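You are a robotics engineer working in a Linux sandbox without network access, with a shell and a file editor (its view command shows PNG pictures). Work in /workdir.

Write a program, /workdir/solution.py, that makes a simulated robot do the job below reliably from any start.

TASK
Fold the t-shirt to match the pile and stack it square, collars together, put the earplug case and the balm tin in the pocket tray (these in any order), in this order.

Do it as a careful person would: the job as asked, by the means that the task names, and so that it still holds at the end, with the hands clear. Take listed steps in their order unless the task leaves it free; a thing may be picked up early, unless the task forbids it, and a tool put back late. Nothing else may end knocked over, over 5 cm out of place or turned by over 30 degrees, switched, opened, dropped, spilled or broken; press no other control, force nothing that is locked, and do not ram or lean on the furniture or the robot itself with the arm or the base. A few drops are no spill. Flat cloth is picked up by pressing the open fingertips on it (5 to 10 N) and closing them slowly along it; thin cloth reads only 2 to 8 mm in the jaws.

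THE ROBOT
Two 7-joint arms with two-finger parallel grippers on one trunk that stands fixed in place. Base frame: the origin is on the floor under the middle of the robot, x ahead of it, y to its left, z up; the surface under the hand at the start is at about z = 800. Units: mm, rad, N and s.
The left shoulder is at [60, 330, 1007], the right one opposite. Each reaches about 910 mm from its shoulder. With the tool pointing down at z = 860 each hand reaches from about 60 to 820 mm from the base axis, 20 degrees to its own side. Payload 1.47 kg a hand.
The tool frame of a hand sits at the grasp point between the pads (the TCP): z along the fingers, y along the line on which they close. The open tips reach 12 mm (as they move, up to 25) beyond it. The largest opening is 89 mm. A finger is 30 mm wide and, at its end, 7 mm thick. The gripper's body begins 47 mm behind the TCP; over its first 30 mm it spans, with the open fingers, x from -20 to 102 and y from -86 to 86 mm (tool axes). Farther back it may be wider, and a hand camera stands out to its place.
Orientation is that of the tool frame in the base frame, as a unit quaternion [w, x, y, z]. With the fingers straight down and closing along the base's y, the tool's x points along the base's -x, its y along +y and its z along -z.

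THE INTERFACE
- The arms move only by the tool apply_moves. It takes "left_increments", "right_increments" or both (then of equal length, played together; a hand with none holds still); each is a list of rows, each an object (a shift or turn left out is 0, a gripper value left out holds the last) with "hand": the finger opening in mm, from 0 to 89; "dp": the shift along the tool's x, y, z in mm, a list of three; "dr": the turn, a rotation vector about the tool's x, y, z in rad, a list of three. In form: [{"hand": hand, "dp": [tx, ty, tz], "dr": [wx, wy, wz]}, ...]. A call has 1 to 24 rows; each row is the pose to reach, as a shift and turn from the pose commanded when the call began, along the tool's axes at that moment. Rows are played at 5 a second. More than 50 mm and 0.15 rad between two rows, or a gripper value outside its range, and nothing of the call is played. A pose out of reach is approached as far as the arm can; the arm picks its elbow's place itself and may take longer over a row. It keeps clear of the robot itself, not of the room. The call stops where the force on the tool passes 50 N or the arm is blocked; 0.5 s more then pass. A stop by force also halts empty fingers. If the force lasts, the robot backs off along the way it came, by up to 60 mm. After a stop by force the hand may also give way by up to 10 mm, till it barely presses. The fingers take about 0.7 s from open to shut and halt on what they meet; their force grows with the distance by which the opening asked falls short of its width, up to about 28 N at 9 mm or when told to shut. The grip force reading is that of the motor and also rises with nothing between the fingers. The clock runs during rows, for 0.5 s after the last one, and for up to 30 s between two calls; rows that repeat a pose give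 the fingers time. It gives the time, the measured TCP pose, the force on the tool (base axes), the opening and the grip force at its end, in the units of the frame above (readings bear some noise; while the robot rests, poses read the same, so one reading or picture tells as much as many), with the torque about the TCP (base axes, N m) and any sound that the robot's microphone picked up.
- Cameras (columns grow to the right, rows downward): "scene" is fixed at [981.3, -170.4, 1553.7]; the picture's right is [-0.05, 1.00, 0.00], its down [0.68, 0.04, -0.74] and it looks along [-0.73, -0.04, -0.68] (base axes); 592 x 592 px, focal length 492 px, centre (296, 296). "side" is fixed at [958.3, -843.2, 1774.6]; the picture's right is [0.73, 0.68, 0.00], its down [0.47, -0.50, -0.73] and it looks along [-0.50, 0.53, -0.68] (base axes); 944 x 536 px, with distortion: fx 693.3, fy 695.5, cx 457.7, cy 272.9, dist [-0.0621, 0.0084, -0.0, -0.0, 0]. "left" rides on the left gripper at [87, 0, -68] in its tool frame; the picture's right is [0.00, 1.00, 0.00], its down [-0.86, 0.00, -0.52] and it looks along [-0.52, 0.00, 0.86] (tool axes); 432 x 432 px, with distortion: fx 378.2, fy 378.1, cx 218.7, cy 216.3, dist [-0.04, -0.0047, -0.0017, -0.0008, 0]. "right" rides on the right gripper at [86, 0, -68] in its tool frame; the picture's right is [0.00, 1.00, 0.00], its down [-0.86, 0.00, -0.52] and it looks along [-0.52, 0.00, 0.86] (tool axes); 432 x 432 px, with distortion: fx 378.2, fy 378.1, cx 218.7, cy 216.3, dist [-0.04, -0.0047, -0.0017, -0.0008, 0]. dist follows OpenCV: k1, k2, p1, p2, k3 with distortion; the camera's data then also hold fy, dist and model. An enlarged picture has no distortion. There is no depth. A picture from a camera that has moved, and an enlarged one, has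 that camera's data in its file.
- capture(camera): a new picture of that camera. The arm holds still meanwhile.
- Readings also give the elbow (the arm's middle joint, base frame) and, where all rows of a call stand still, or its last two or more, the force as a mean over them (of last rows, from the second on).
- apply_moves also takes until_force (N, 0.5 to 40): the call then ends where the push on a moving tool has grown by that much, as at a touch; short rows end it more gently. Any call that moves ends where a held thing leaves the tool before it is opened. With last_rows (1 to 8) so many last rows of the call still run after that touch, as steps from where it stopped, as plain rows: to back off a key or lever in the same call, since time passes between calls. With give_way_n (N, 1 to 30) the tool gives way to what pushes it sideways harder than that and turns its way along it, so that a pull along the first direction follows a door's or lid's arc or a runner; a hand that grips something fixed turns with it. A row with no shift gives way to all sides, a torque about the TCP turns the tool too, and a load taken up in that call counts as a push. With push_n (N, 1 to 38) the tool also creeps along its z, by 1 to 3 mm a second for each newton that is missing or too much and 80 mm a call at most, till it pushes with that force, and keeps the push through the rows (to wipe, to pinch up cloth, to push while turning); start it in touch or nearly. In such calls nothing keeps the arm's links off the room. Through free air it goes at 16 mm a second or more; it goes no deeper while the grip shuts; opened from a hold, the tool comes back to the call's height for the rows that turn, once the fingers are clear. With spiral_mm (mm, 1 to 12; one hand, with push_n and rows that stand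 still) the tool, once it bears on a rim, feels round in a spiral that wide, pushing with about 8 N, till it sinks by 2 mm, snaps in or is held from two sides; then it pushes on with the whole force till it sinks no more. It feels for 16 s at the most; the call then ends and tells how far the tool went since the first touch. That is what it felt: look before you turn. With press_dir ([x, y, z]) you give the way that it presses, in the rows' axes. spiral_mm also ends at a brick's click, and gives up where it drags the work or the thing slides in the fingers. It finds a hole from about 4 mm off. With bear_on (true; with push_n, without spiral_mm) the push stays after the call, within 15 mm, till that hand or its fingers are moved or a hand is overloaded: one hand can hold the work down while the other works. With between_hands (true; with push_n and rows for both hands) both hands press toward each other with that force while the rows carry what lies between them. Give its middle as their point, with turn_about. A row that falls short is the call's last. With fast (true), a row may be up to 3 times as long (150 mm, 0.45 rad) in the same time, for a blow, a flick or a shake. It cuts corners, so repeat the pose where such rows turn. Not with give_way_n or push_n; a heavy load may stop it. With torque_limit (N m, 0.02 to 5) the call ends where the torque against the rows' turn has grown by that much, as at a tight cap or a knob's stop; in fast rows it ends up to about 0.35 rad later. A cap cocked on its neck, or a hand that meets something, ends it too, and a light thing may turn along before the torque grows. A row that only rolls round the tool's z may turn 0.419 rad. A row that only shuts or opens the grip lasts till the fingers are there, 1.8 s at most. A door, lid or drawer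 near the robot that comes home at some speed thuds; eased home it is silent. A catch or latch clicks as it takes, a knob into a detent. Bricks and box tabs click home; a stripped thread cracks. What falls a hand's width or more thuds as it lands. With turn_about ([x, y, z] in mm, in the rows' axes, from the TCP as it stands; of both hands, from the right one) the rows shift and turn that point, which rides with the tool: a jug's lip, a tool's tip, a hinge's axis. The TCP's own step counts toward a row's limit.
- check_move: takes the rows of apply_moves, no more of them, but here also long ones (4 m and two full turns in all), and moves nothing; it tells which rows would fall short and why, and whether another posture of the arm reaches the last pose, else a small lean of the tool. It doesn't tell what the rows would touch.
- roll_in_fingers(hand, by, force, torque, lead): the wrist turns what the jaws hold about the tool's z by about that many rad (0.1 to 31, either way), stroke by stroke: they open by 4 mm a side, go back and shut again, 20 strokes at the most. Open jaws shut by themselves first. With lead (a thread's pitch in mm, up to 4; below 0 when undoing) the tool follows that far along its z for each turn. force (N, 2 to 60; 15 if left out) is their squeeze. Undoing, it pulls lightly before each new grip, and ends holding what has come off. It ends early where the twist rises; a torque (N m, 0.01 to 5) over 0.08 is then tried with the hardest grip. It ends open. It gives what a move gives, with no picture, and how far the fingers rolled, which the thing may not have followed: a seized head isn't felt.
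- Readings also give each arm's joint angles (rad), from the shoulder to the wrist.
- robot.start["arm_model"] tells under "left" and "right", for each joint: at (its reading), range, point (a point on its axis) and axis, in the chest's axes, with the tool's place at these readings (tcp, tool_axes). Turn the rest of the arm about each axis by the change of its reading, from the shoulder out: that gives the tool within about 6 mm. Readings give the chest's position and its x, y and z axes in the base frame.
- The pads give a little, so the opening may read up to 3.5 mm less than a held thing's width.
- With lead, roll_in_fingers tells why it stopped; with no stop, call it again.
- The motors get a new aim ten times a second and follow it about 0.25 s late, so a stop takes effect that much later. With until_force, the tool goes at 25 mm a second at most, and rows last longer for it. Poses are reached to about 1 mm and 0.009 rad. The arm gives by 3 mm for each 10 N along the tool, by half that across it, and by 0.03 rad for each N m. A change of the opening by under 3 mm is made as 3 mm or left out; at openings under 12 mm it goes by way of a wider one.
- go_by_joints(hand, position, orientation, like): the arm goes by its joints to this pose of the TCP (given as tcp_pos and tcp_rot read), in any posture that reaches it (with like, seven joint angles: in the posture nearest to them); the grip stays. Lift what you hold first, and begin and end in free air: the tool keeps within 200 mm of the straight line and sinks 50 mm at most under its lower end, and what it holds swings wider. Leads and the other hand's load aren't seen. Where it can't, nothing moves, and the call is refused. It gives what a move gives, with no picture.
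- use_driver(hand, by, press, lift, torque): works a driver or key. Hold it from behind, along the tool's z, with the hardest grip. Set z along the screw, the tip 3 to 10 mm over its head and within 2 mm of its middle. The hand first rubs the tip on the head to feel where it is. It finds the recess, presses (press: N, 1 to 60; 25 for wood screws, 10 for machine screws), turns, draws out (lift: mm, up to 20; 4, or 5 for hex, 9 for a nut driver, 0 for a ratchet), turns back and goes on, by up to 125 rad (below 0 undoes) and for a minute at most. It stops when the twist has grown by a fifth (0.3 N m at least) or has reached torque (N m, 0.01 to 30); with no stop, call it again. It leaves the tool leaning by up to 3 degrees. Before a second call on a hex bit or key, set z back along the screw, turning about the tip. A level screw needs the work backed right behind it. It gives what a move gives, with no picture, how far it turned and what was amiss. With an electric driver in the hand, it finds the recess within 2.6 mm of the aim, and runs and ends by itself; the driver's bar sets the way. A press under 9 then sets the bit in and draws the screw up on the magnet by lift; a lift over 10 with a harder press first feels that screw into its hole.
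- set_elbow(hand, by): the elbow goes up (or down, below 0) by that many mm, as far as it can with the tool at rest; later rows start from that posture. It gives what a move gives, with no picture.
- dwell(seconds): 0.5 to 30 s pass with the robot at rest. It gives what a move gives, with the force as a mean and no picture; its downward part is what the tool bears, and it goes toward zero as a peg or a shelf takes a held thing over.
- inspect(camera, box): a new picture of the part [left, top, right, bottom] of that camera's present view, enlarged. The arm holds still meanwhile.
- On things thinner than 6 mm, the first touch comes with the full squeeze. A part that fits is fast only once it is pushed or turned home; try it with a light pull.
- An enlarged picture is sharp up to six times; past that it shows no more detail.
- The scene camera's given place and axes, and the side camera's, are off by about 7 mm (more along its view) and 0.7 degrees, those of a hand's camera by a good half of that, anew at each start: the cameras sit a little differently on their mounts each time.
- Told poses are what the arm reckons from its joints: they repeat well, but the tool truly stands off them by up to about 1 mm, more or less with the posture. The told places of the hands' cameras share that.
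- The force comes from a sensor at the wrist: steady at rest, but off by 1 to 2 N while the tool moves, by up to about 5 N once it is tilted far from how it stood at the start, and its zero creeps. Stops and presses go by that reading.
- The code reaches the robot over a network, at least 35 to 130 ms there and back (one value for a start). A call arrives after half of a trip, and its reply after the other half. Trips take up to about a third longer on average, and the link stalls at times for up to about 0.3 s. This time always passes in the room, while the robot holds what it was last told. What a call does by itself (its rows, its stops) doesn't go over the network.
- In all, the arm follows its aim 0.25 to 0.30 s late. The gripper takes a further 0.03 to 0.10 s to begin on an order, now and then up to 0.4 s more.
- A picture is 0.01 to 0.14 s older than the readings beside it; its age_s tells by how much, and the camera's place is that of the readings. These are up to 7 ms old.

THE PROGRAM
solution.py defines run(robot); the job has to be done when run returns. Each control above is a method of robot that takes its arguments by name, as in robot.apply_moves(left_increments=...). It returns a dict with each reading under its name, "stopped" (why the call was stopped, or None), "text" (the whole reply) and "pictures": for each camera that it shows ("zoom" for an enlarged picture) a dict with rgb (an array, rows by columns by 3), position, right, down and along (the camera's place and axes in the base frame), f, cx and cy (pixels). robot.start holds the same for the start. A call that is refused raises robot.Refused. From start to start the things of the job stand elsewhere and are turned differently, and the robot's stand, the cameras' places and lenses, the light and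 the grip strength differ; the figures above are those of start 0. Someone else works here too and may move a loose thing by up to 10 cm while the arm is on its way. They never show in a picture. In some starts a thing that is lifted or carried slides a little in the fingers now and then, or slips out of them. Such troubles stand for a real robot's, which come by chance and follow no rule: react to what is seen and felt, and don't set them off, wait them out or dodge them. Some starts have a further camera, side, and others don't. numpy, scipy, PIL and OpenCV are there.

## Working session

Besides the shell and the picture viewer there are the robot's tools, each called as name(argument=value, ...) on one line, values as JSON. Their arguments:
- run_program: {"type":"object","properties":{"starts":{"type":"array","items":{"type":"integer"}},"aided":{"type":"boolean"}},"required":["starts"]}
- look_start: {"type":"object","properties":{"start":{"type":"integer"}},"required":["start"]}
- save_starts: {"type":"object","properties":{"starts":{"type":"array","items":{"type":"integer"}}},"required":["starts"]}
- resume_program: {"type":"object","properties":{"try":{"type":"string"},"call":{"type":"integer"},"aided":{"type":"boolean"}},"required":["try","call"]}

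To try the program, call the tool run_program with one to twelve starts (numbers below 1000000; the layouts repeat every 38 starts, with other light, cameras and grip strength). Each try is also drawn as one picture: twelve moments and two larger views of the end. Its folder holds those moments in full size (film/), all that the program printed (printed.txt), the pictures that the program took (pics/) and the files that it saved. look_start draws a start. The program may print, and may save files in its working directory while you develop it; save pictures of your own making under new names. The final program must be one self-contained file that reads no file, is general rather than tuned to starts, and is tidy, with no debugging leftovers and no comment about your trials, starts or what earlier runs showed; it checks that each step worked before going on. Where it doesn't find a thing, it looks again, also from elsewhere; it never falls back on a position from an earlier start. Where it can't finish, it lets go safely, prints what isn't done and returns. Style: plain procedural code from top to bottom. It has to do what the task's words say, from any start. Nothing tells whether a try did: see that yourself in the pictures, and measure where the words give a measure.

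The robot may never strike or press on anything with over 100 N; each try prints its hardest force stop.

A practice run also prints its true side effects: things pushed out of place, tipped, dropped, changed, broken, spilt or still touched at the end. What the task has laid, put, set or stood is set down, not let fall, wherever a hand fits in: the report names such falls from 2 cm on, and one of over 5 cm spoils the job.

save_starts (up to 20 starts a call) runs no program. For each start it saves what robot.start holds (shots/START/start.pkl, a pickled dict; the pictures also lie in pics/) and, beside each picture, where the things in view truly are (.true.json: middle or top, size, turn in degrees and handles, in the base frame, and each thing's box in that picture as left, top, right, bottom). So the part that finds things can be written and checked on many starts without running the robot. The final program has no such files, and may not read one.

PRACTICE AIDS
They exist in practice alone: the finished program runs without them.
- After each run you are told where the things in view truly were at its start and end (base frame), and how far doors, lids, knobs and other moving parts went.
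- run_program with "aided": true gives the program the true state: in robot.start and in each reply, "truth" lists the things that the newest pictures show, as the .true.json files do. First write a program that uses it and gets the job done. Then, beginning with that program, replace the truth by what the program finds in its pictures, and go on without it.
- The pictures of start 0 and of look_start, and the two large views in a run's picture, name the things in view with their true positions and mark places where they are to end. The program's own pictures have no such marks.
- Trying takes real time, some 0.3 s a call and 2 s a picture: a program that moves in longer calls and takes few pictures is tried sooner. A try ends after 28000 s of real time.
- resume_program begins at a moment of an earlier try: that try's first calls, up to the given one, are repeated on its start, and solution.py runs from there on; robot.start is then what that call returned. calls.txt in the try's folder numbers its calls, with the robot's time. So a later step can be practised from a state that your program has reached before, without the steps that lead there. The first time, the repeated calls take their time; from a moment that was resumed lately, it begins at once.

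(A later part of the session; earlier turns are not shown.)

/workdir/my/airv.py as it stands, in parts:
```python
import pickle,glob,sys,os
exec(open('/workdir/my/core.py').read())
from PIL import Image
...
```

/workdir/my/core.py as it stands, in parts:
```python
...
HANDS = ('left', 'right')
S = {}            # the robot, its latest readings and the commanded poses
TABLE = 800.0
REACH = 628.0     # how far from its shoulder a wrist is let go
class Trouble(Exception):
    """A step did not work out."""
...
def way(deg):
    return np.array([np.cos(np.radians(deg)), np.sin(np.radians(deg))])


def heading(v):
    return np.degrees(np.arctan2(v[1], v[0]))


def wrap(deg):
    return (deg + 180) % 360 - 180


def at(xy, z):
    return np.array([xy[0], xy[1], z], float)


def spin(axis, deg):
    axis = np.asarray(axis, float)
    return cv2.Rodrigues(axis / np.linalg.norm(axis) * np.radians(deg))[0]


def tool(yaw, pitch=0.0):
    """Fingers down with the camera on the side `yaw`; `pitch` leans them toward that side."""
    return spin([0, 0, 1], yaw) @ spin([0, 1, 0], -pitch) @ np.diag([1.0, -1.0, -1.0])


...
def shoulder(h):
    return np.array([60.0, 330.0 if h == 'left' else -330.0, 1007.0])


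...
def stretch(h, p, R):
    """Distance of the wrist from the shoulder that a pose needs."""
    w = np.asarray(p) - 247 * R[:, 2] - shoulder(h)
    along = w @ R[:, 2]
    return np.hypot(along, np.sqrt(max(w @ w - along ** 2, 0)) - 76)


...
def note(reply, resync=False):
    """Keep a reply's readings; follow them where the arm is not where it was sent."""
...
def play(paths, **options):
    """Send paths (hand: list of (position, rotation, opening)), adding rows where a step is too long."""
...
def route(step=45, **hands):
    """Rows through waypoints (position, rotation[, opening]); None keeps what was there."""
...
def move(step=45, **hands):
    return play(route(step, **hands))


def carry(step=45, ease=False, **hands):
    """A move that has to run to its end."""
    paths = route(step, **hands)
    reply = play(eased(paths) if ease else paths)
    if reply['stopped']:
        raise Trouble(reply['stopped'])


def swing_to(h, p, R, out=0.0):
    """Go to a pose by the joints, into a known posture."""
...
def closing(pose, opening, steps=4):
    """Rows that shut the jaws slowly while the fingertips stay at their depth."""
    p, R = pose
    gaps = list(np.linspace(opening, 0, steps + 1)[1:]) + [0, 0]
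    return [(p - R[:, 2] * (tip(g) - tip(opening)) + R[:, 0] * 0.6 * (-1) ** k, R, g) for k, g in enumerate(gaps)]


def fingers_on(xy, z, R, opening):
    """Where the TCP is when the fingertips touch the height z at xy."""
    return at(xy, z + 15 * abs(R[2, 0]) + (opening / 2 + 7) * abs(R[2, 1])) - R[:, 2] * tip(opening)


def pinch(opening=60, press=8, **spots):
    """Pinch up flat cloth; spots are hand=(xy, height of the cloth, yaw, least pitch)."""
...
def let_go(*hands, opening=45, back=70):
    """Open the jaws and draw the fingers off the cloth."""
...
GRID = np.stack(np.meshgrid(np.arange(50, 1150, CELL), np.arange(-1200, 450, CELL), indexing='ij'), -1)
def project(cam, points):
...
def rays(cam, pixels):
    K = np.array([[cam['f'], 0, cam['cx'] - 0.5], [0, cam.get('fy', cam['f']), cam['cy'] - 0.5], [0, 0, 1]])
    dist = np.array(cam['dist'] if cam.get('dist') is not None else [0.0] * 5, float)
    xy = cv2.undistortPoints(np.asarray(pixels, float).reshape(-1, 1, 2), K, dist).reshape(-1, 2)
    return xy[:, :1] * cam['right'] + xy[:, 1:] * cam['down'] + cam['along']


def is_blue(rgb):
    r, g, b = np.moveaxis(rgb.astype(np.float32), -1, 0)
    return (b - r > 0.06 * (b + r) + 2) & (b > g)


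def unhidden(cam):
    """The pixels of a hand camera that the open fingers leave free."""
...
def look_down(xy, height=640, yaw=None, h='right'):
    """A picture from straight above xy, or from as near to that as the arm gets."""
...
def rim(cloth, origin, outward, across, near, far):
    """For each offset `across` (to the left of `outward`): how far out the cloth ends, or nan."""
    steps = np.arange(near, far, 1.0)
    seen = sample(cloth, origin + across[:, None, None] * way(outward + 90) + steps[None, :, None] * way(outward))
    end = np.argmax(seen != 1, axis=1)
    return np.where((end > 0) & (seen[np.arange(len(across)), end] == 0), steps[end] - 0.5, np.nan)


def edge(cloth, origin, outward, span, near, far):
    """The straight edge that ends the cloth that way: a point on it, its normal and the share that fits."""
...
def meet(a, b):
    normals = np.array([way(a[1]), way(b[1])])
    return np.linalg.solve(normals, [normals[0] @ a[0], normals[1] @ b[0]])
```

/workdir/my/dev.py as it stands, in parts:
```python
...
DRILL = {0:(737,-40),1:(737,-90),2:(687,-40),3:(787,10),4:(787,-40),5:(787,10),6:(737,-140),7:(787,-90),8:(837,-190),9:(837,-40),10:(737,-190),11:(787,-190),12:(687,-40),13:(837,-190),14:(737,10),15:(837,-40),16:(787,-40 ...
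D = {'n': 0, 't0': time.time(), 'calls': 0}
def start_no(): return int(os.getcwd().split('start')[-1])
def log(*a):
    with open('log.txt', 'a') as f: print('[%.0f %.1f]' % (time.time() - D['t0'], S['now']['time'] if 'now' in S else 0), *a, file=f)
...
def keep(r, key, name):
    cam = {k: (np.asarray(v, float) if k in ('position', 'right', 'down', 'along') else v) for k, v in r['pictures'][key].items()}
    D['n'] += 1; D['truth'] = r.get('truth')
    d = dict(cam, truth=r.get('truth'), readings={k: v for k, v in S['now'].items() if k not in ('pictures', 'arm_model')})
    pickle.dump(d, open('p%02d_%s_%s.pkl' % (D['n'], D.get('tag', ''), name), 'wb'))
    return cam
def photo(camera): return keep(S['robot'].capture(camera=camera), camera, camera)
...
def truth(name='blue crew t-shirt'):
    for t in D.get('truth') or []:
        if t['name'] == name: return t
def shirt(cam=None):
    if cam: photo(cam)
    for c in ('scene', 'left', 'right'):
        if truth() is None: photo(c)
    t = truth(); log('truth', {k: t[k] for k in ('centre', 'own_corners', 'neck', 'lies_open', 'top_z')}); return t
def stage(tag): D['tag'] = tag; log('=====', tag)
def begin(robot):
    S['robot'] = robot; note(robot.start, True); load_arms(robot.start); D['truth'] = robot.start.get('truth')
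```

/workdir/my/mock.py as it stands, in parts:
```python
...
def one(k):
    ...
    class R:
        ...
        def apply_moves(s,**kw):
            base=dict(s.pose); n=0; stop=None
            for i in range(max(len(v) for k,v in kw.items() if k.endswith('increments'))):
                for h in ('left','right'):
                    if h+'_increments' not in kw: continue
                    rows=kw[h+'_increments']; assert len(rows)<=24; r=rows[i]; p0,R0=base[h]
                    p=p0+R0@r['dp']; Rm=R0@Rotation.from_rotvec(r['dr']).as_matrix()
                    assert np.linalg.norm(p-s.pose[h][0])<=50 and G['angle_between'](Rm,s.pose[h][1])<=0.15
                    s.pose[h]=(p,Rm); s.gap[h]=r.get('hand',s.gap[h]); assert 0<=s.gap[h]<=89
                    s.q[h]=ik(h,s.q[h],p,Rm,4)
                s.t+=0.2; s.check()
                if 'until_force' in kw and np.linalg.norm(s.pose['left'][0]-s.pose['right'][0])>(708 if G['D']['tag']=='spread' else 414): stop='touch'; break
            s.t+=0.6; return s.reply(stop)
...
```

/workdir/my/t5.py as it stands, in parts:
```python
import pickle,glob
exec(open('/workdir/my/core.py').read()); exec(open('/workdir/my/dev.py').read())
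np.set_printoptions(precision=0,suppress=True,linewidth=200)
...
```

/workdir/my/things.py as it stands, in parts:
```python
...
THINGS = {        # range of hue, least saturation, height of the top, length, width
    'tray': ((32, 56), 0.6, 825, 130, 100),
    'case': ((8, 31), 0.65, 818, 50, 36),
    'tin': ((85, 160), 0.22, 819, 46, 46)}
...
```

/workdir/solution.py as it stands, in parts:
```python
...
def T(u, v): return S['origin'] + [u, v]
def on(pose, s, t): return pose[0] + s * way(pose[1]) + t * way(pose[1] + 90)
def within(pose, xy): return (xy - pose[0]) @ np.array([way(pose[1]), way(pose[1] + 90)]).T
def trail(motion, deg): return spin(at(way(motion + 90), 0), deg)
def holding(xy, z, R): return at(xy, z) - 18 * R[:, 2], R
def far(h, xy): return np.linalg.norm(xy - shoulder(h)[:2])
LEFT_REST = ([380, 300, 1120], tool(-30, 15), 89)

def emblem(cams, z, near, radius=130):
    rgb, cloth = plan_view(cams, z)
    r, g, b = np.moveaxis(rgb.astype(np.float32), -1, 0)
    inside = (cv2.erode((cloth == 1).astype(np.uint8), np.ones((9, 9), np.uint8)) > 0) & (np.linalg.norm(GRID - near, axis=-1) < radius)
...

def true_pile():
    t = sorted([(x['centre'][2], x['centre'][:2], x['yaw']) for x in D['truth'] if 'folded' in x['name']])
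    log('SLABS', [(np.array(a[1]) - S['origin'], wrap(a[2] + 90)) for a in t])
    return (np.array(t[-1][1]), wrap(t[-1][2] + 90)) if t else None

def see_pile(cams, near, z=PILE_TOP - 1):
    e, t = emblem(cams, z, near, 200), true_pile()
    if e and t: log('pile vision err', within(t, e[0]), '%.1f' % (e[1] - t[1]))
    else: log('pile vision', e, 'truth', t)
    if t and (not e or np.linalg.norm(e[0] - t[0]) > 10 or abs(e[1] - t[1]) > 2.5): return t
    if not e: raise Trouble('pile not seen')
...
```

View /tmp/a.png

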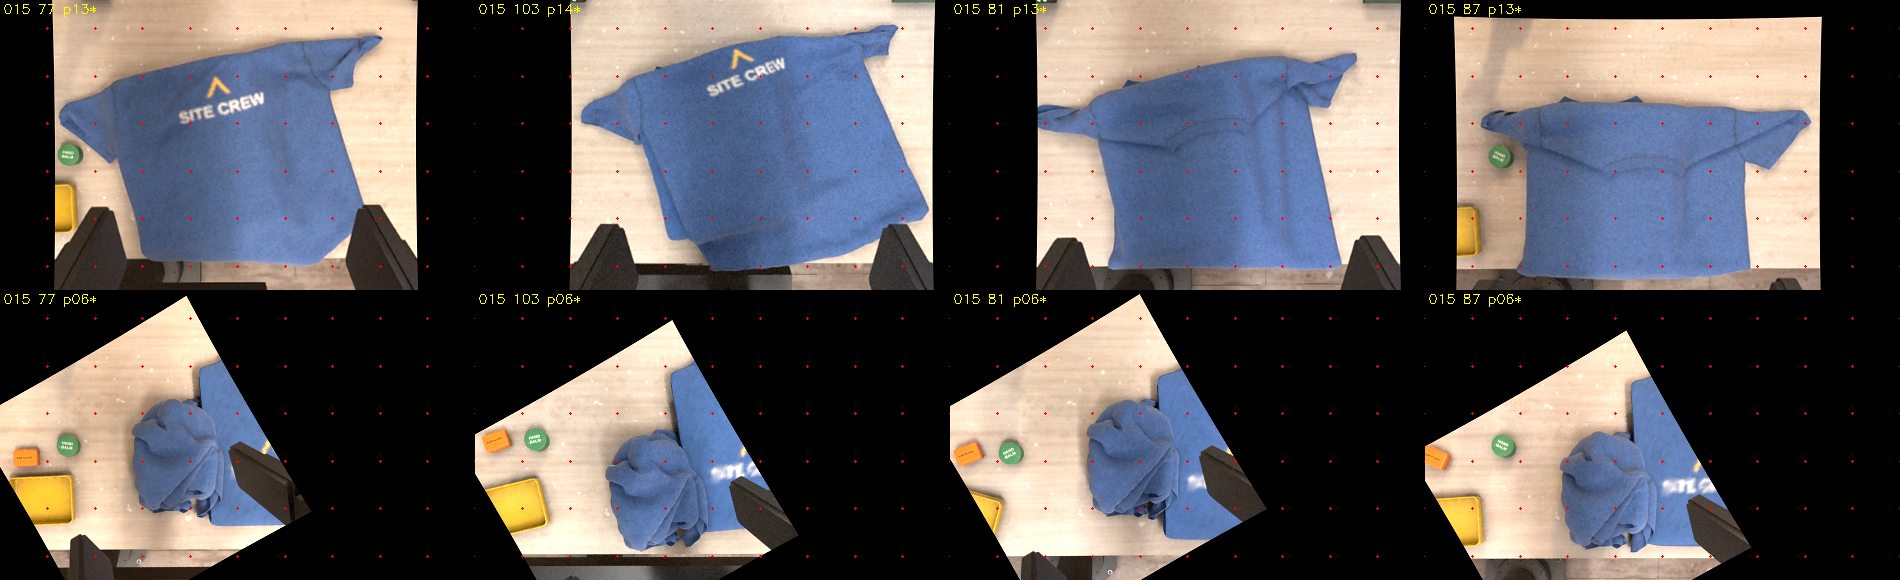

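```bash
cd /workdir; python3 - <<'E'
s=open('my/core.py').read()
s=s.replace('''def is_blue(rgb):''','''def ground(cam, pixel, z):
    ray = rays(cam, pixel)[0]
    return (cam['position'] + ray * (z - cam['position'][2]) / ray[2])[:2]


def triangulate(cams, pixels):
    """The point that the pixels show, and by how many pixels they disagree."""
    A, b = np.zeros((3, 3)), np.zeros(3)
    for cam, pixel in zip(cams, pixels):
        ray = rays(cam, pixel)[0]
        across = np.eye(3) - np.outer(ray, ray) / (ray @ ray)
        A, b = A + across, b + across @ cam['position']
    point = np.linalg.lstsq(A, b, rcond=None)[0]
    return point, max(np.linalg.norm(project(cam, point) - pixel) for cam, pixel in zip(cams, pixels))


def is_blue(rgb):''')
s=s.replace('''def at(xy, z):''','''def on(pose, s, t):
    """The point s ahead of a pose (xy, heading) and t to its left."""
    return pose[0] + s * way(pose[1]) + t * way(pose[1] + 90)


def within(pose, xy):
    return (xy - pose[0]) @ np.array([way(pose[1]), way(pose[1] + 90)]).T


def at(xy, z):''')
open('my/core.py','w').write(s)
s=open('my/dev.py').read()
s=s.replace("    D['n'] += 1;","    cam['cx'], cam['cy'] = np.array([cam['cx'], cam['cy']]) + S.get('skew', {}).get(name, 0)\n    D['n'] += 1;")
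s=s.replace("def begin(robot):\n","def begin(robot):\n    S['skew'] = {}\n")
s+='''def true_pile():
    t = sorted([(x['centre'][2], x['centre'][:2], x['yaw']) for x in D['truth'] or [] if 'folded' in x['name']])
    if t: log('SLABS', [(np.array(a[1]) - S['origin'], wrap(a[2] + 90)) for a in t])
    return (np.array(t[-1][1]), wrap(t[-1][2] + 90)) if t and t[-1][0] > 822 else None
def versus(name, value, true):
    log('VS', name, value, 'err', None if true is None or value is None else np.array(value) - np.array(true)[:len(value)])
def tshirt(key):
    t = truth()
    return None if t is None else np.array(t[key])
'''
open('my/dev.py','w').write(s)
E
cat >> my/things.py <<'E'


def sight(name, h, near):
    """Look for a thing from above where it should be, then from places around."""
    for offset, height in (([0, 0], 430), ([0, 0], 580), ([70, -120], 580), ([0, 120], 580), ([150, 0], 580)):
        cam = look_down(near + offset, height, None, h)
        pose = find(name, cam)
        if pose:
            return cam, pose
    raise Trouble('the %s is not in sight' % name)


def true_up(h, tray):
    """Measure how a hand's camera sits askew, by looking at the tray from two sides."""
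    for _ in range(2):
        places, slopes = [], []
        for side in (50, -50):
            cam = look_down(tray[0], 400, heading(tray[0] - shoulder(h)[:2]) + side, h)
            tray = find('tray', cam) or sight('tray', h, tray[0])[1]
            pixel = project(cam, at(tray[0], 825))
            places.append(tray[0])
            slopes.append(np.array([ground(cam, pixel + step, 825) - tray[0] for step in np.eye(2)]).T)
        skew = np.linalg.solve(slopes[0] - slopes[1], places[0] - places[1])
        log('skew', h, skew.round(1).tolist(), 'tray', tray[0] - slopes[1] @ skew)
        if np.linalg.norm(skew) < 16:
            S['skew'][h] = skew
            return tray[0] - slopes[1] @ skew, tray[1]
    return tray


def room(points, things):
    """How far the points stay from the things."""
    return min([np.linalg.norm(np.maximum(np.abs(within(pose, np.array(points))) - np.array(THINGS[name][3:]) / 2, 0), axis=-1).min()
                for name, pose in things.items()] + [100])


def in_tray(name, seen):
    return np.all(np.abs(within(seen['tray'], seen[name][0])) < np.array([62, 47]) - THINGS[name][4] / 2 + 6)


def grasp_for(name, seen):
    """The yaw and the width at which the fingers have the most room around a thing."""
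    (xy, angle), (length, width) = seen[name], THINGS[name][3:]
    others = {other: pose for other, pose in seen.items() if other != name}
    if name == 'tin':
        choices = [(yaw, width) for yaw in range(-135, 30, 15)]
    else:
        choices = [((angle + 150) % 180 - 150, width), ((angle + 240) % 180 - 150, length)]

    def merit(choice):
        fingers = [on((xy, choice[0]), s, t * (choice[1] / 2 + 14)) for s in (-15, 0, 15) for t in (-1, 1)]
        return min(room(fingers, others), 9) - abs(choice[0] + 90) / 100
    return max(choices, key=merit)


def set_down(xy, R, floor):
    """Lower what the left hand holds; True if it came to rest at the floor's height."""
    carry(25, left=(at(xy, 864), R))
    reply = play(route(5, left=(at(xy, floor + 19), R)), until_force=3)
    return S['left'][0][2] < floor + 39 or 'force' not in str(reply['stopped'])


def put_away(name):
    """Bring a thing into the tray with the left hand."""
    stage('put' + name)
    for _ in range(6):
        cam = look_down((S['seen'][name][0] + S['seen']['tray'][0]) / 2, 400, -80, 'left')
        seen = S['seen'] = {other: find(other, cam) or sight(other, 'left', pose[0])[1] for other, pose in S['seen'].items()}
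        log('seen', seen, [(t['name'], t.get('centre', t.get('top'))) for t in D['truth'] or [] if 'shirt' not in t['name']])
        if in_tray(name, seen):
            return
        yaw, width = grasp_for(name, seen)
        xy, R = seen[name][0], tool(yaw)
        carry(left=(at(xy, 900), R, width + 18))
        now = find(name, photo('left'))
        log('hover', now and now[0] - xy)
        if not now or np.linalg.norm(now[0] - xy) > 9:
            continue
        xy = (xy + now[0]) / 2
        carry(left=(at(xy, 858), R))
        if play(route(8, left=(at(xy, 827), R)), until_force=6)['stopped'] and S['left'][0][2] > 834:
            carry(left=(at(xy, 900), R))
            continue
        play({'left': [(*S['left'], width - 9)] * 3})
        tray = (seen['tray'][0], (seen['tray'][1] + 180) % 180 - 180)
        other = 'tin' if name == 'case' else 'case'
        end = -np.sign(within(tray, seen[other][0])[0]) if in_tray(other, seen) else np.sign(within(tray, xy)[0] - within(tray, seen[other][0])[0])
        try:
            if abs(gap('left') - width) < 7:
                carry(20, left=(at(xy, 864), R))
                if not set_down(on(tray, 29 * end, 0), tool(tray[1]), 804):
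                    carry(20, left=(at(S['left'][0], 868), None))
                    set_down(xy, R, TABLE)
        except Trouble as e:
            log('slip', e)
        play({'left': [(*S['left'], width + 14)] * 3})
        carry(left=(at(S['left'][0], 930), None))
    raise Trouble('the %s did not get into the tray' % name)
E
cat > my/f1.py <<'E'

# ---------------------------------------------------------------- the pile

PILE_TOP = 839.0
SPINE = -183.0    # where the cross fold lies, along the pile from its middle
LEFT_REST = ([380, 300, 1120], tool(-30, 15), 89)


def T(u, v): return S['origin'] + [u, v]
def trail(motion, deg): return spin(at(way(motion + 90), 0), deg)
def holding(xy, z, R): return at(xy, z) - 18 * R[:, 2], R
def far(h, xy): return np.linalg.norm(xy - shoulder(h)[:2])


def emblem(cams, z, near, radius=130):
    rgb, cloth = plan_view(cams, z)
    r, g, b = np.moveaxis(rgb.astype(np.float32), -1, 0)
    inside = (cv2.erode((cloth == 1).astype(np.uint8), np.ones((9, 9), np.uint8)) > 0) & (np.linalg.norm(GRID - near, axis=-1) < radius)
    if not inside.any(): return None
    printed = inside & (r > 1.6 * np.median(r[inside]) + 20)
    peak, words = printed & (b < 0.72 * r), printed & (b > 0.85 * r)
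    if peak.sum() < 25 or words.sum() < 100: return None
    p, w = GRID[peak].mean(0), GRID[words]
    axis = np.linalg.eigh(np.cov(w.T))[1][:, 0]
    th = heading(axis * np.sign(axis @ (p - w.mean(0)))) + 0.5
    return on((p, th), 21, 1.5), th


def see_pile(h, near, yaw=None, z=PILE_TOP - 1, height=470):
    for offset, rise in (([-35, 0], 0), ([-35, -90], 100), ([-35, 90], 100)):
        e = emblem([look_down(near + offset, height + rise, yaw, h)], z, near, 220); t = true_pile()
        log('pile vision', e, 'err', e and t and (within(t, e[0]), round(e[1] - t[1], 1)))
        if e: return e
    raise Trouble('the pile is not in sight')


def margin(pile):
    o = S['origin']
    corner, start = on(pile, -148, -122), on(pile, 192, 214)
    return min(868 - far('left', corner), 845 - far('left', start), 385 - (start - o)[0], 0.6 * (corner[0] - 345),
               *[(on(pile, -186, t) - o)[0] + 15 for t in (-143, 143)], -35 - (on(pile, 40, 143) - o)[1])


def work_place(home):
    places = [(T(u, v), th) for th in range(-6, 16, 3) for u in range(170, 290, 4) for v in range(-300, -150, 4)]
    return max(places, key=lambda p: min(margin(p), 35) - 0.3 * abs(p[1] - home[1]) + 0.01 * (S['origin'] - p[0])[1])


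def survey():
    stage('survey')
    swing_to('right', [400, -520, 1150], tool(0, 10))
    swing_to('left', [380, 150, 1200], tool(-10, 25))
    tray = true_up('left', sight('tray', 'left', np.array([380.0, 60]))[1])
    for offset in ([40, 20], [0, 60], [60, -20]):
        cam = look_down(tray[0] + offset, 540, 0, 'left')
        tray = find('tray', cam) or tray
        corner = table_corner(cam, tray)
        if corner is not None: break
    else: raise Trouble("the table's corner is not in sight")
    S['origin'] = corner - [0, 252]
    versus('origin', S['origin'], np.array(DRILL[start_no() % 38]) - [480., 0])
    S['seen'] = {name: find(name, cam) or sight(name, 'left', tray[0] + [100, -30])[1] for name in THINGS}
    versus('tray', tray[0], truth('pocket tray') and truth('pocket tray')['top'])
    swing_to('left', [330, 480, 1150], tool(-40, 30))
    true_up('right', tray)
    return see_pile('right', see_pile('right', T(250, -660), height=600)[0])


def slide(h, pile, goal, spot, push=24):
    turn, shift = goal[1] - pile[1], goal[0] - pile[0]
    detour = np.sqrt(max((9 * turn) ** 2 - shift @ shift, 0)) / 2
    side = way(heading(shift) + 90); side = side * np.sign(side @ way(-30))
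    stops = [pile, ((pile[0] + goal[0]) / 2 + detour * side, pile[1] + turn / 2), goal]
    last = goal[0] - stops[1][0]; stops[2] = (goal[0] + 7 * way(heading(last)), goal[1])
    spots = [on(p, *spot) for p in stops]
    yaw = heading(spots[0] - shoulder(h)[:2])
    for pitch in range(0, 56, 3):
        poses = [(fingers_on(xy, PILE_TOP + 3, R, 89), R) for xy, R in zip(spots, [tool(yaw + p[1] - pile[1], pitch) for p in stops])]
        if max(stretch(h, *p) for p in poses) < REACH - 5: break
    carry(**{h: [(poses[0][0] + [0, 0, 110], poses[0][1], 89), poses[0]]})
    def down(): return (S[h][1].T @ [0, 0, -1]).tolist()
    play({h: [(*S[h], None)] * 5}, push_n=push, press_dir=down()); note(S['now'], True)
    sink = S[h][0][2] - poses[0][0][2]; log('sink %.0f' % sink)
    reply = play(route(24, **{h: [(p + [0, 0, sink], R) for p, R in poses[1:]]}), push_n=push, press_dir=down()); note(S['now'], True)
    if reply['stopped']: raise Trouble(reply['stopped'])
    carry(**{h: (S[h][0] + [0, 0, 110], None)})


def fetch(home, goal, P):
    stage('fetch')
    stop = (np.array([(goal[0][0] + home[0][0]) / 2, T(0, -335)[1]]), (goal[1] + home[1]) / 2)
    slide('right', home, stop, (-70, -10), P['push'])
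    pile = see_pile('right', stop[0] + [0, 40], 0); log('slide err', within(stop, pile[0]), '%.1f' % (pile[1] - stop[1]))
    return pile


def take_heap(pile):
    stage('heap')
    c = on(pile, -60, 215)
    for _ in range(3):
        near, beside = c, np.abs(within(pile, GRID))
        heap = (plan_view([look_down(near, 470, 30)], 850)[1] == 1) & ((beside[..., 0] > 200) | (beside[..., 1] > 150)) & (np.linalg.norm(GRID - near, axis=-1) < 240)
        if not heap.any(): raise Trouble('the shirt is not in sight')
        c = GRID[heap].mean(0) - [4, 14]
        if np.linalg.norm(c - near) < 60: break
    versus('heap %d' % (heap.sum() * 4), c, tshirt('centre'))
    g = at(c, 890)
    carry(right=(at(c, 1010), tool(90), 60))
    play({'right': route(right=(g, tool(90)))['right'] + closing((g, tool(90)), 60)})
    if gap('right') < 1: raise Trouble('no heap')
    carry(ease=True, right=[(at(c, 1050), None), (at(c, 1290), tool(28)), ([430, -540, 1350], tool(28))])


def place_pile(pile, goal, P):
    stage('place')
    for k in range(4):
        if k:
            pile = see_pile('left', goal[0] + [0, 15], heading(goal[0] - shoulder('left')[:2]), height=420)
        else:
            swing_to('left', at(pile[0] + [-90, 200], 1090), tool(-50, 30))
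        log('pile off', within(goal, pile[0]), '%.1f' % (pile[1] - goal[1]), 'margin %.0f of %.0f' % (margin(pile), margin(goal)))
        if margin(pile) > min(margin(goal) - 9, 6) or k == 3: return pile
        spot = max([(s, t) for s in range(-110, -19, 15) for t in range(20, 96, 15)], key=lambda x: -np.hypot(*x) - 5 * max(far('left', on(pile, *x)) - 800, 0))
        slide('left', pile, goal, spot, P['push'])


def hanging_corner(cam):
    blue = cv2.morphologyEx((is_blue(cv2.blur(cam['rgb'], (3, 3))) & (unhidden(cam) > 0)).astype(np.uint8), cv2.MORPH_OPEN, np.ones((3, 3), np.uint8))
    label = cv2.connectedComponents(blue)[1]
    top = label[4][label[4] > 0]
    if len(top) < 30: return np.zeros(2)
    pixels = np.argwhere(label == np.bincount(top).argmax())[:, ::-1]
    return pixels[np.argmax(pixels @ [0.4, 1])]


def air_grab():
    stage('air')
    swing_to('left', [420, 60, 1080], tool(-80, 70), 0.5)
    M = np.array([430., -400, 1350]); g = M + [-15, 75, -390]; R = tool(-80, 87); z = R[:, 2]
    carry(left=(g + [0, 260, 60], R, 89))
    carry(ease=True, right=(M, tool(28)))
    cams = []
    for dx in (-45, 45):
        carry(left=(g - 135 * z + [dx, 0, -15], R)); cams.append(photo('left'))
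    corner, doubt = triangulate(cams, [hanging_corner(cam) for cam in cams])
    t = shirt()['own_corners'][3]; versus('cuff %.1f' % doubt, corner + [28, 5, 9], t); log('corner rel M', corner - M)
    if np.linalg.norm(corner + [28, 5, 9] - t) > 25: corner = np.array(t) - [28, 5, 9]; log('FALLBACK')
    R = tool(-80, 75); z = R[:, 2]
    g = corner + [24, 2, 22]
    play({'left': route(30, left=[(g - 80 * z, R), (g, R)])['left'] + closing((g, R), 89)})
    if gap('left') < 1: raise Trouble('air grab missed')


def second_cuff(pile, P):
    stage('layB')
    a, b, A0, A1 = (pile[0] + x for x in ((-140, -350), (190, -35), (-170, 0), (60, 250))); yaw = -20
    l = S['left'][0]
    carry(left=[(l + [0, 110, 150], None), (at(A0, 1230), tool(-80, 70)), (at((A0 + A1) / 2, 1150), tool(-80, 60)), (at(A1, 1110), tool(-80, 50))],
          right=[(None, None), (at(a, 1225), tool(yaw)), (at((a + b) / 2, 1030), tool(yaw)), (at(b, 915), tool(yaw))])
    let_go('right', opening=70, back=90)
    cam = look_down(pile[0] + [-30, -250], 450, 0)
    pts = GRID[plan_view([cam], TABLE + 4)[1] == 1]
    pts = pts[(within(pile, pts)[:, 1] < -205) & (np.linalg.norm(pts - pile[0] - [0, -280], axis=1) < 220)]
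    t = np.array(shirt()['own_corners'][2][:2]); true_pile(); log('B truth rel pile', within(pile, t))
    p = pts[np.argmax(pts @ way(-100))] if len(pts) else t
    versus('cuff2', p, t)
    if np.linalg.norm(p - t) > 45: p = t; log('FALLBACK')
    pts = GRID[plan_view([cam], TABLE + 4)[1] == 1]; pts = pts[np.linalg.norm(pts - p, axis=1) < 50]
    inward = heading(pts.mean(0) - p) if len(pts) else 60
    pinch(60, right=(p + 24 * way(inward), TABLE + 3, np.clip(inward, 20, 110), 0))


def lay_by_cuffs(pile, P):
    stage('spread')
    th, end, off = pile[1], P['end'], -80
    def go(*w):
        return {h: [(at(on(pile, s, off + k * half), z), tool(th + (-90 if k > 0 else 75), pitch[k < 0])) for s, z, half, *pitch in w] for h, k in (('left', 1), ('right', -1))}
    s0 = max(end - 480, (215 - on(pile, 0, off + 300)[0]) / way(th)[0])
    first = go((s0 + 120, 1350, 280, 50, 40))
    carry(left=[(None, None)] + first['left'], right=[(S['right'][0] + [0, 0, 120], None)] + first['right'])
    carry(20, **go((s0 + 120, 1350, 315, 50, 40)))
    play(route(6, **go((s0 + 120, 1350, 370, 50, 40))), until_force=3)
    half = np.linalg.norm(S['left'][0] - S['right'][0]) / 2 - 6
    log('half', half, 's0', s0); photo('scene')
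    if half < 320: raise Trouble('cuffs too near')
    stage('lay1')
    carry(**go((s0, 1340, half, 50, 40), (s0, min(1330, PILE_TOP + 0.93 * (end - s0)), half, 50, 40), (end - 120, 965, half, 60, 15), (end, 895, half, 60, 5)))
    let_go('left', 'right')
    move(left=[(S['left'][0] + [-60, 60, 30], None), LEFT_REST], right=[(S['right'][0] + [-30, 0, 80], None), (at(on(pile, 50, -150), 1250), tool(20, 30), 89)])
    return on(pile, end, off), th


def measure_flat(pile, chord):
    cams = [look_down(on(chord, -130, 0), 640, pile[1])]
    t = shirt(); true_pile(); log('neck rel chord', within(chord, np.array(t['neck'][:2])))
    e = emblem(cams, PILE_TOP + 3, on(chord, -30, 0), 170)
    low, high = plan_view(cams, TABLE + 3)[1], plan_view(cams, PILE_TOP)[1]
    R = edge(low, on(chord, -190, 0), pile[1] - 90, (-70, 70), 120, 330)
    L = edge(high, on(chord, -190, 0), pile[1] + 90, (-70, 70), 120, 330)
    th = (R[1] + L[1]) / 2
    middle = (on((R[0], th), within((R[0], th), chord[0])[0], within((R[0], th), L[0])[1] / 2), th)
    fold = np.nanmedian(rim(low, middle[0], th, np.linspace(-150, -80, 8), -80, 150))
    log('flat R', within(chord, R[0]), '%.1f' % (R[1] + 90 - pile[1]), 'L', within(chord, L[0]), '%.1f' % (L[1] - 90 - pile[1]), 'fold %.0f' % fold,
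        'emblem', e and (within(middle, e[0]), round(e[1] - pile[1], 1)))
    spine = (on(e, SPINE, 0) if e else on(middle, fold - 210, 0), th + 180)
    l, r = meet(L, spine), meet(R, spine)
    inset = max(33, within(pile, l)[1] - 126)
    return l - inset * way(th + 90), r + inset * way(th + 90), th, 238 - inset


def cross_fold(pile, l, r, th, half, P):
    stage('lay2')
    pinch(60, left=(l, PILE_TOP + 3, th - 90, 15), right=(r, TABLE + 3, th - 90, 0))
    def go(*w):
        return {h: [holding(on(pose, s, k * half), z, trail(pose[1] + 180, tilt) @ tool(pose[1] - 90, 15 * (k > 0))) for pose, s, z, half, tilt in w]
                for h, k in (('left', 1), ('right', -1))}
    here = ((l + r) / 2, th); flat = np.linalg.norm(l - r) / 2
    carry(ease=True, **go((here, 0, 920, flat + 3, 0), (here, 40, 1120, half - 4, 0), (pile, SPINE + 330, 1235, half - 4, 0)))
    play(route(3, **go((pile, SPINE + 330, 1235, half + 20, 0))), until_force=2)
    taut = np.linalg.norm(S['left'][0] + 18 * S['left'][1][:, 2] - S['right'][0] - 18 * S['right'][1][:, 2]) / 2; log('flat half %.0f meant %.0f taut half %.0f' % (flat, half, taut))
    half = taut - 6
    shirt('left')
    t = P['tilt']
    carry(**go((pile, SPINE + 372, 1225, half, 0), (pile, SPINE + 350, 1182, half, 0), (pile, SPINE + 200, 1032, half, t / 2), (pile, SPINE + 60, 905, half, t), (pile, SPINE + 2, 852, half, t)))
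    let_go('left', 'right')
    clear_view(pile)
    return pile


def clear_view(pile):
    move(left=[(S['left'][0] + [20, 20, 70], None), ([400, 160, 1080], tool(-60, 20), 89)], right=[(S['right'][0] + [0, 0, 70], None), (at(on(pile, 60, -100), 1150), None)])
    swing_to('right', at(on(pile, -30, -40), 1230), tool(0, 30))


def measure_top(pile, z, height=560):
    cam = look_down(on(pile, -30, 0), height, 0)
    t = shirt(); true_pile(); log('rel pile', [within(pile, np.array(c[:2])) for c in t['own_corners'] + [t['neck']]], 'corners', [within(pile, np.array(c[:2])) for c in t.get('corners', [])])
    e = emblem([cam], z, pile[0], 150)
    log('TOP emblem', e and (within(pile, e[0]), round(e[1] - pile[1], 1)))
    return e


def tuck(pile, k, P):
    stage('tuckL' if k > 0 else 'tuckR')
    th, s = pile[1], {'left': SPINE + P['near'], 'right': SPINE + 290}
    hand = {'left': (th - 90, 42), 'right': (th + 90, 0)}
    pinch(P['open'], P['press'], **{h: (on(pile, s[h], k * P['inset']), PILE_TOP + 7, *hand[h]) for h in HANDS})
    R = {h: S[h][1] for h in HANDS}
    def go(*w):
        return {h: [holding(on(pile, s[h], k * (P['inset'] - inward)), PILE_TOP + 12 + up, R[h]) for inward, up in w] for h in HANDS}
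    if P['path'] == 1: out, back = [(20, 70), (100, 180), (215, 240)], [(125, 110), (70, 55), (0, 12)]
    else: out, back = [(20, 70), (90, 190), (170, 240)], [(165, 170), (115, 85), (60, 40), (0, 12)]
    carry(30, True, **go(*out)); shirt('scene')
    carry(25, **go(*back))
    let_go('left', 'right', opening=P['open'])
    clear_view(pile)
    return measure_top(pile, PILE_TOP + 14)


def shove(pile, goal, most=260):
    ds, dt = within(pile, goal[0]); turn = wrap(goal[1] - pile[1])
    share = min(1, most / np.hypot(ds, dt))
    normal, depth, span = (-90, 143, 125) if -dt > ds else (0, 186, 85)
    slant = np.clip(wrap(heading([ds, dt]) - normal), -20, 20); length = share * (np.array([ds, dt]) @ way(normal + slant))
    arm = 200 ** 2 * np.radians(turn * share) / length
    across = np.clip(-arm - depth * np.tan(np.radians(slant)), -span, span)
    turn = np.degrees((-across - depth * np.tan(np.radians(slant))) * length / 200 ** 2)
    start = (pile[0], pile[1] + normal); end = (pile[0] + length * way(start[1] + slant), start[1] + turn)
    def fingers(across): return [on(start, -depth - s, across + t) for s in (0, 20, 42) for t in (-52, -44, 44, 52)]
    across += max(range(-40, 41, 5), key=lambda d: min(room(fingers(across + d), S['seen']), 6) - abs(d) / 100)
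    log('shove', 'len %.0f slant %.0f turn %.1f across %.0f room %.0f' % (length, slant, turn, across, room(fingers(across), S['seen'])))
    def pose(frame, back, z):
        R = tool(frame[1], 18)
        return fingers_on(on(frame, -depth - 15 - back, across), z, R, 89), R
    p, R = pose(start, 14, TABLE + 6)
    swing_to('right', p + [0, 0, 170], R)
    carry(right=[(p + [0, 0, 90], R, 89), (p, R)])
    carry(6, right=pose(start, -4, TABLE + 6))
    carry(22, right=pose(end, 0, TABLE + 6))
    carry(right=[pose(end, 14, TABLE + 12), pose(end, 20, TABLE + 150)])
    return end[0], end[1] - normal


def push_home(pile, home, top):
    stage('home')
    move(left=LEFT_REST)
    offset = (within(top, pile[0]), pile[1] - top[1]) if top else None
    for k in range(5):
        ds, dt = within(pile, home[0])
        if max(ds, -dt) < 9: break
        d = home[0] - pile[0]
        goal = (home[0] + ([-4, 25] if -dt > 120 else [0, 0]), home[1])
        guess = shove(pile, goal)
        e = emblem([look_down(on(guess, -30, 0), 480)], PILE_TOP + 14, guess[0], 200); t = true_pile()
        pile = (on(e, *offset[0]), e[1] + offset[1]) if e and offset else t or guess
        log('shove err', within(guess, pile[0]), '%.1f' % (pile[1] - guess[1]), 'home off', pile[0] - home[0], '%.1f' % (pile[1] - home[1]), 'vs truth', t and within(t, pile[0]))
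    shirt()
    move(right=(at(pile[0] + [-40, 260], 960), tool(-80, 55), 89)); photo('right')
    move(right=([400, -520, 1150], tool(0, 10)))


BASE = dict(end=130, push=24, tilt=15, near=35, inset=122, open=45, path=1, press=8)
VAR = {76: dict(), 77: dict(path=2), 78: dict(open=30, near=28), 81: dict(open=30, near=28, path=2), 82: dict(open=60, near=42), 84: dict(open=60, near=42, path=2),
       85: dict(press=12), 86: dict(path=2, press=12), 87: dict(open=30, near=28, press=12), 103: dict(open=30, near=28, path=2, press=12), 80: dict(open=60, near=42, press=12), 83: dict(open=60, near=42, path=2, press=12)}
def run(robot):
    begin(robot); k = start_no(); P = {**BASE, **VAR.get(k, {})}; log(k, P)
    try:
        home = survey()
        goal = work_place(home); log('home', home[0] - S['origin'], '%.1f' % home[1], 'goal', goal[0] - S['origin'], goal[1], 'margin %.0f' % margin(goal))
        pile = fetch(home, goal, P)
        take_heap(pile)
        pile = place_pile(pile, goal, P)
        air_grab()
        second_cuff(pile, P)
        chord = lay_by_cuffs(pile, P)
        pile = cross_fold(pile, *measure_flat(pile, chord), P)
        measure_top(pile, PILE_TOP + 6, 620)
        tuck(pile, 1, P); top = tuck(pile, -1, P)
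        push_home(pile, home, top)
        put_away('tin'); put_away('case')
    except (Trouble, robot.Refused) as e:
        log('TROUBLE', e); photo('scene'); photo('left'); photo('right')
    except Exception:
        import traceback; log(traceback.format_exc())
    raise SystemExit
E
cat > my/stubs.py <<'E'
_n = [0]
_rng = np.random.default_rng(start_no())
_o = np.array(DRILL[start_no() % 38]) - [480., 0]
_home = (_o + [251 + _rng.uniform(-25, 25), -685 + _rng.uniform(-25, 25)], _rng.uniform(-14, 14))
_things = {'tray': (_o + [_rng.uniform(73, 123), _rng.uniform(100, 160)], -90 + _rng.uniform(-15, 15)), 'tin': (_o + [_rng.uniform(200, 254), _rng.uniform(17, 82)], 0.), 'case': (_o + [_rng.uniform(187, 253), _rng.uniform(115, 180)], -90 + _rng.uniform(-25, 25))}
def true_pile(): return None
def find(name, cam): return _things[name]
def table_corner(cam, tray): return _o + [0, 252]
_sd = set_down
def set_down(xy, R, floor):
    _sd(xy, R, floor); _things[D['tag'][3:]] = (xy, 0.); return True
_gap = gap
def gap(h): return {'puttin': 46, 'putcase': 42.9}.get(D['tag'], _gap(h))
def emblem(cams, z, near, radius=0):
    g = work_place(_home)
    if D['tag'] == 'survey': return _home
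    if D['tag'] == 'fetch': return near - [0, 50], g[1] - 5
    if D['tag'] == 'place': return g
    return None
def plan_view(cams, z):
    c = np.zeros(GRID.shape[:2], np.int8)
    if D['tag'] == 'heap': c[np.linalg.norm(GRID - _o - [170, -140], axis=-1) < 100] = 1
    return None, c
def hanging_corner(cam): return np.zeros(2)
def measure_flat(pile, chord):
    look_down(on(chord, -130, 0), 640, pile[1])
    return on(chord, -174, 205), on(chord, -174, -180), pile[1], 205
E
cat my/core.py my/dev.py my/things.py my/f1.py > solution.py; python3 my/mock.py solution.py 76 77 78 80 81 82 83 84 85 86 87 103
```

```text
76 (737, -40) t=282 home [ 266. -661.] 5.1 goal [ 234. -256.] 15 margin 21  TROUBLE the tin did not get into the tray

77 (737, -90) t=284 home [ 265. -682.] -7.2 goal [ 234. -208.] 15 margin 21  TROUBLE the tin did not get into the tray

78 (687, -40) t=273 home [ 247. -664.] 0.5 goal [ 254. -288.] 15 margin 1 
   ('lay2', 'arms') 16 j7-elbow at [ 217. -155.  992.] [ 316. -574.  995.] q [-1.4, -0.5, 0.4, 2.5, 0.5, 1.2, 0.1] 
   ('tuckL', 'arms') 29 j7-elbow at [ 332. -446. 1104.] [ 588. -390. 1109.] q [-0.7, 0.3, 0.7, 1.4, -0.2, 1.6, -1.8] 
   ('tuckR', 'arms') 30 fore2-sh at [ 340. -474.  879.] [ 596. -418.  884.] q [-0.8, 0.4, 0.7, 1.9, -0.3, 1.0, -1.8]  TROUBLE the tin did not get into the tray

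80 (787, -40) t=290 home [ 263. -709.] -13.0 goal [ 230. -232.] 15 margin 25 
   ('tuckL', 'arms') 32 hand-fore2 at [ 422. -387. 1104.] [ 664. -334. 1109.] q [-0.3, 0.6, 0.6, 0.9, -0.3, 1.7, -1.7]  TROUBLE the tin did not get into the tray

81 (787, 10) t=284 home [ 248. -699.] 11.5 goal [ 230. -280.] 15 margin 25  TROUBLE the tin did not get into the tray

82 (737, -140) t=292 home [ 276. -667.] -7.9 goal [ 222. -196.] 9 margin 4  TROUBLE the tin did not get into the tray

83 (787, -90) t=293 home [ 242. -708.] 3.6 goal [ 218. -204.] 12 margin 20  TROUBLE the tin did not get into the tray

84 (837, -190) t=280 home [ 263. -665.] 7.0 goal [ 178. -176.] -3 margin -3  TROUBLE the tin did not get into the tray

85 (837, -40) t=287 home [ 228. -686.] -1.0 goal [ 230. -208.] 15 margin 24 
   ('tuckL', 'arms') 32 hand-fore2 at [ 465. -365. 1104.] [ 714. -310. 1109.] q [-0.3, 0.6, 0.5, 0.9, -0.3, 1.5, -1.7]  TROUBLE the tin did not get into the tray

86 (737, -190) t=294 home [ 257. -701.] 3.2 goal [ 210. -176.] 6 margin -8 
   ('lay2', 'arms') 32 j7-elbow at [ 252. -156.  992.] [ 285. -585.  995.] q [-1.4, -0.6, 0.4, 2.5, 0.5, 1.2, 0.2] 
   ('tuckR', 'arms') 26 fore2-sh at [ 331. -489.  878.] [ 586. -476.  884.] q [-0.9, 0.4, 0.7, 1.8, -0.3, 1.0, -1.7]  TROUBLE the tin did not get into the tray

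87 (787, -190) t=293 home [ 255. -671.] -9.2 goal [ 186. -180.] 0 margin -2  TROUBLE the tin did not get into the tray

103 (687, 10) t=283 home [ 242. -699.] -8.9 goal [ 254. -300.] 15 margin 1 
   ('lay2', 'arms') 26 j7-elbow at [ 217. -117.  992.] [ 316. -536.  995.] q [-1.3, -0.7, 0.4, 2.5, 0.5, 1.2, 0.2]  TROUBLE the tin did not get into the tray
```

```bash
cd /workdir; sed -i "s/if 'until_force' in kw and np/if 'until_force' in kw and G['D']['tag'][:3]!='put' and np/" my/mock.py; python3 my/mock.py solution.py 76 84 86 103; grep -A60 "=== home" /tmp/mock/m_start86/log.txt | cut -c1-170
```

```text
76 (737, -40) t=327 home [ 266. -661.] 5.1 goal [ 234. -256.] 15 margin 21  TROUBLE the case did not get into the tray

84 (837, -190) t=275 home [ 263. -665.] 7.0 goal [ 178. -176.] -3 margin -3  
86 (737, -190) t=288 home [ 257. -701.] 3.2 goal [ 210. -176.] 6 margin -8 
   ('lay2', 'arms') 32 j7-elbow at [ 252. -156.  992.] [ 285. -585.  995.] q [-1.4, -0.6, 0.4, 2.5, 0.5, 1.2, 0.2] 
   ('tuckR', 'arms') 26 fore2-sh at [ 331. -489.  878.] [ 586. -476.  884.] q [-0.9, 0.4, 0.7, 1.8, -0.3, 1.0, -1.7]  
103 (687, 10) t=275 home [ 242. -699.] -8.9 goal [ 254. -300.] 15 margin 1 
   ('lay2', 'arms') 26 j7-elbow at [ 217. -117.  992.] [ 316. -536.  995.] q [-1.3, -0.7, 0.4, 2.5, 0.5, 1.2, 0.2]  
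[6 209.0] ===== home
[6 210.4]     l[ 380.  300. 1120.] F[0 0 0] g89.0 r[ 398. -369. 1257.] F[0 0 0] g89.0 
[6 210.4] shove len 260 slant -1 turn -1.4 across -23 room 10
[6 214.8]     l[ 380.  300. 1120.] F[0 0 0] g89.0 r[ 425. -194.  822.] F[0 0 0] g89.0 
[6 216.2]     l[ 380.  300. 1120.] F[0 0 0] g89.0 r[ 427. -212.  822.] F[0 0 0] g89.0 
[6 219.2]     l[ 380.  300. 1120.] F[0 0 0] g89.0 r[ 453. -466.  822.] F[0 0 0] g89.0 
[6 220.8]     l[ 380.  300. 1120.] F[0 0 0] g89.0 r[ 451. -446.  966.] F[0 0 0] g89.0 
[6 222.8]     l[ 380.  300. 1120.] F[0 0 0] g89.0 r[ 428. -604. 1177.] F[0 0 0] g89.0 
[7 225.8] shove err [0. 0.] 0.0 home off [-25. 266.] 1.3 vs truth None
[7 225.8] shove len 242 slant 0 turn -1.3 across 3 room 100
[7 230.2]     l[ 380.  300. 1120.] F[0 0 0] g89.0 r[ 478. -450.  822.] F[0. 0. 0.] g89.0 
[7 231.4]     l[ 380.  300. 1120.] F[0 0 0] g89.0 r[ 480. -468.  822.] F[0. 0. 0.] g89.0 
[7 234.2]     l[ 380.  300. 1120.] F[0 0 0] g89.0 r[ 504. -705.  822.] F[0. 0. 0.] g89.0 
[7 235.8]     l[ 380.  300. 1120.] F[0 0 0] g89.0 r[ 503. -685.  966.] F[0 0 0] g89.0 
[7 237.6]     l[ 380.  300. 1120.] F[0 0 0] g89.0 r[ 455. -837. 1177.] F[0 0 0] g89.0 
[8 237.6] shove err [0. 0.] 0.0 home off [-4. 25.] 0.0 vs truth None
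[8 237.6] shove len 25 slant 6 turn 0.0 across -15 room 100
[8 242.0]     l[ 380.  300. 1120.] F[0 0 0] g89.0 r[ 485. -692.  822.] F[0. 0. 0.] g89.0 
[8 243.4]     l[ 380.  300. 1120.] F[0 0 0] g89.0 r[ 486. -710.  822.] F[0. 0. 0.] g89.0 
[8 244.2]     l[ 380.  300. 1120.] F[0 0 0] g89.0 r[ 490. -731.  822.] F[0. 0. 0.] g89.0 
[8 245.8]     l[ 380.  300. 1120.] F[0 0 0] g89.0 r[ 489. -711.  966.] F[0 0 0] g89.0 
[8 247.6]     l[ 380.  300. 1120.] F[0 0 0] g89.0 r[ 460. -861. 1177.] F[0 0 0] g89.0 
[8 247.6] shove err [0. 0.] 0.0 home off [0. 0.] 0.0 vs truth None
[8 247.6] truth {'centre': [np.float64(457.0), np.float64(-640.0), 845], 'own_corners': [[463.0319940227104, -774.3290498757945, 791.9043110350817], [463.0319940227104, -
[8 249.8]     l[ 380.  300. 1120.] F[0 0 0] g89.0 r[ 474. -631.  960.] F[0 0 0] g89.0 
[8 252.8]     l[ 380.  300. 1120.] F[0 0 0] g89.0 r[ 400. -520. 1150.] F[0 0 0] g89.0 
[8 252.8] ===== puttin
[8 255.2]     l[ 422.  -77. 1097.] F[0 0 0] g89.0 r[ 400. -520. 1150.] F[0 0 0] g89.0 
[8 258.2] seen {'tray': (array([349., -68.]), -81.19064719997192), 'case': (array([471., -53.]), -107.66131621797344), 'tin': (array([ 509., -164.]), 0.0)} []
[8 260.0]     l[ 509. -164.  900.] F[0 0 0] g64.0 r[ 400. -520. 1150.] F[0 0 0] g89.0 
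[8 260.0] hover [0. 0.]
[8 260.8]     l[ 509. -164.  858.] F[0 0 0] g64.0 r[ 400. -520. 1150.] F[0 0 0] g89.0 
[8 262.2]     l[ 509. -164.  827.] F[0 0 0] g64.0 r[ 400. -520. 1150.] F[0 0 0] g89.0 
[8 263.4]     l[ 509. -164.  827.] F[ 0.  0. 10.] g37.0 r[ 400. -520. 1150.] F[0 0 0] g89.0 
[8 264.4]     l[ 509. -164.  864.] F[0 0 0] g37.0 r[ 400. -520. 1150.] F[0 0 0] g89.0 
[8 266.4]     l[353. -97. 864.] F[0 0 0] g37.0 r[ 400. -520. 1150.] F[0 0 0] g89.0 
[8 268.8]     l[353. -97. 823.] F[ 0.  0. 22.] g37.0 r[ 400. -520. 1150.] F[0 0 0] g89.0 
[8 270.0]     l[353. -97. 823.] F[ 0.  0. 11.] g60.0 r[ 400. -520. 1150.] F[0 0 0] g89.0 
[8 271.2]     l[353. -97. 930.] F[0 0 0] g60.0 r[ 400. -520. 1150.] F[0 0 0] g89.0 
[8 272.8]     l[ 422.  -77. 1097.] F[0 0 0] g89.0 r[ 400. -520. 1150.] F[0 0 0] g89.0 
[8 272.8] seen {'tray': (array([349., -68.]), -81.19064719997192), 'case': (array([471., -53.]), -107.66131621797344), 'tin': (array([353., -97.]), 0.0)} []
[8 272.8] ===== putcase
[8 273.8]     l[ 403.  -21. 1097.] F[0 0 0] g89.0 r[ 400. -520. 1150.] F[0 0 0] g89.0 
[8 273.8] seen {'tray': (array([349., -68.]), -81.19064719997192), 'case': (array([471., -53.]), -107.66131621797344), 'tin': (array([353., -97.]), 0.0)} []
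[9 275.6]     l[471. -53. 900.] F[0 0 0] g54.0 r[ 400. -520. 1150.] F[0 0 0] g89.0 
[9 275.6] hover [0. 0.]
[9 276.4]     l[471. -53. 858.] F[0 0 0] g54.0 r[ 400. -520. 1150.] F[0 0 0] g89.0 
[9 277.8]     l[471. -53. 827.] F[0. 0. 3.] g54.0 r[ 400. -520. 1150.] F[0 0 0] g89.0 
[9 279.0]     l[471. -53. 827.] F[ 0.  0. 11.] g27.0 r[ 400. -520. 1150.] F[0 0 0] g89.0 
[9 280.0]     l[471. -53. 864.] F[0 0 0] g27.0 r[ 400. -520. 1150.] F[0 0 0] g89.0 
[9 281.8]     l[344. -39. 864.] F[0 0 0] g27.0 r[ 400. -520. 1150.] F[0 0 0] g89.0 
[9 284.2]     l[344. -39. 823.] F[ 0.  0. 23.] g27.0 r[ 400. -520. 1150.] F[0 0 0] g89.0 
[9 285.4]     l[344. -39. 823.] F[ 0.  0. 17.] g50.0 r[ 400. -520. 1150.] F[0 0 0] g89.0 
[9 286.6]     l[344. -39. 930.] F[0 0 0] g50.0 r[ 400. -520. 1150.] F[0 0 0] g89.0 
[9 288.2]     l[ 403.  -21. 1097.] F[0 0 0] g89.0 r[ 400. -520. 1150.] F[0 0 0] g89.0 
[9 288.2] seen {'tray': (array([349., -68.]), -81.19064719997192), 'case': (array([344., -39.]), 0.0), 'tin': (array([353., -97.]), 0.0)} []
```

```bash
cd /workdir; python3 - <<'E'
s=open('my/f1.py').read()
s=s.replace("""        pile = place_pile(pile, goal, P)
        air_grab()
        second_cuff(pile, P)
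        chord = lay_by_cuffs(pile, P)
        pile = cross_fold(pile, *measure_flat(pile, chord), P)
        measure_top(pile, PILE_TOP + 6, 620)
        tuck(pile, 1, P); top = tuck(pile, -1, P)
        push_home(pile, home, top)
""","""        pile = place_pile(pile, goal, P)
        air_grab()
        second_cuff(pile, P)
        chord = lay_by_cuffs(pile, P)
        pile = cross_fold(pile, *measure_flat(pile, chord), P)
        top = measure_top(pile, PILE_TOP + 6, 620)
        for side in (1, -1):
            try: top = tuck(pile, side, P)
            except Trouble as e:
                log('TROUBLE', e); let_go('left', 'right'); clear_view(pile); top = measure_top(pile, PILE_TOP + 14)
        try: push_home(pile, home, top)
        except Trouble as e:
            log('TROUBLE', e); move(right=[(S['right'][0] + [0, 0, 150], None), ([400, -520, 1150], tool(0, 10))])
""")
open('my/f1.py','w').write(s)
E
cat my/core.py my/dev.py my/things.py my/f1.py > solution.py; python3 my/mock.py solution.py 84
```

```text
84 (837, -190) t=275 home [ 263. -665.] 7.0 goal [ 178. -176.] -3 margin -3  
```

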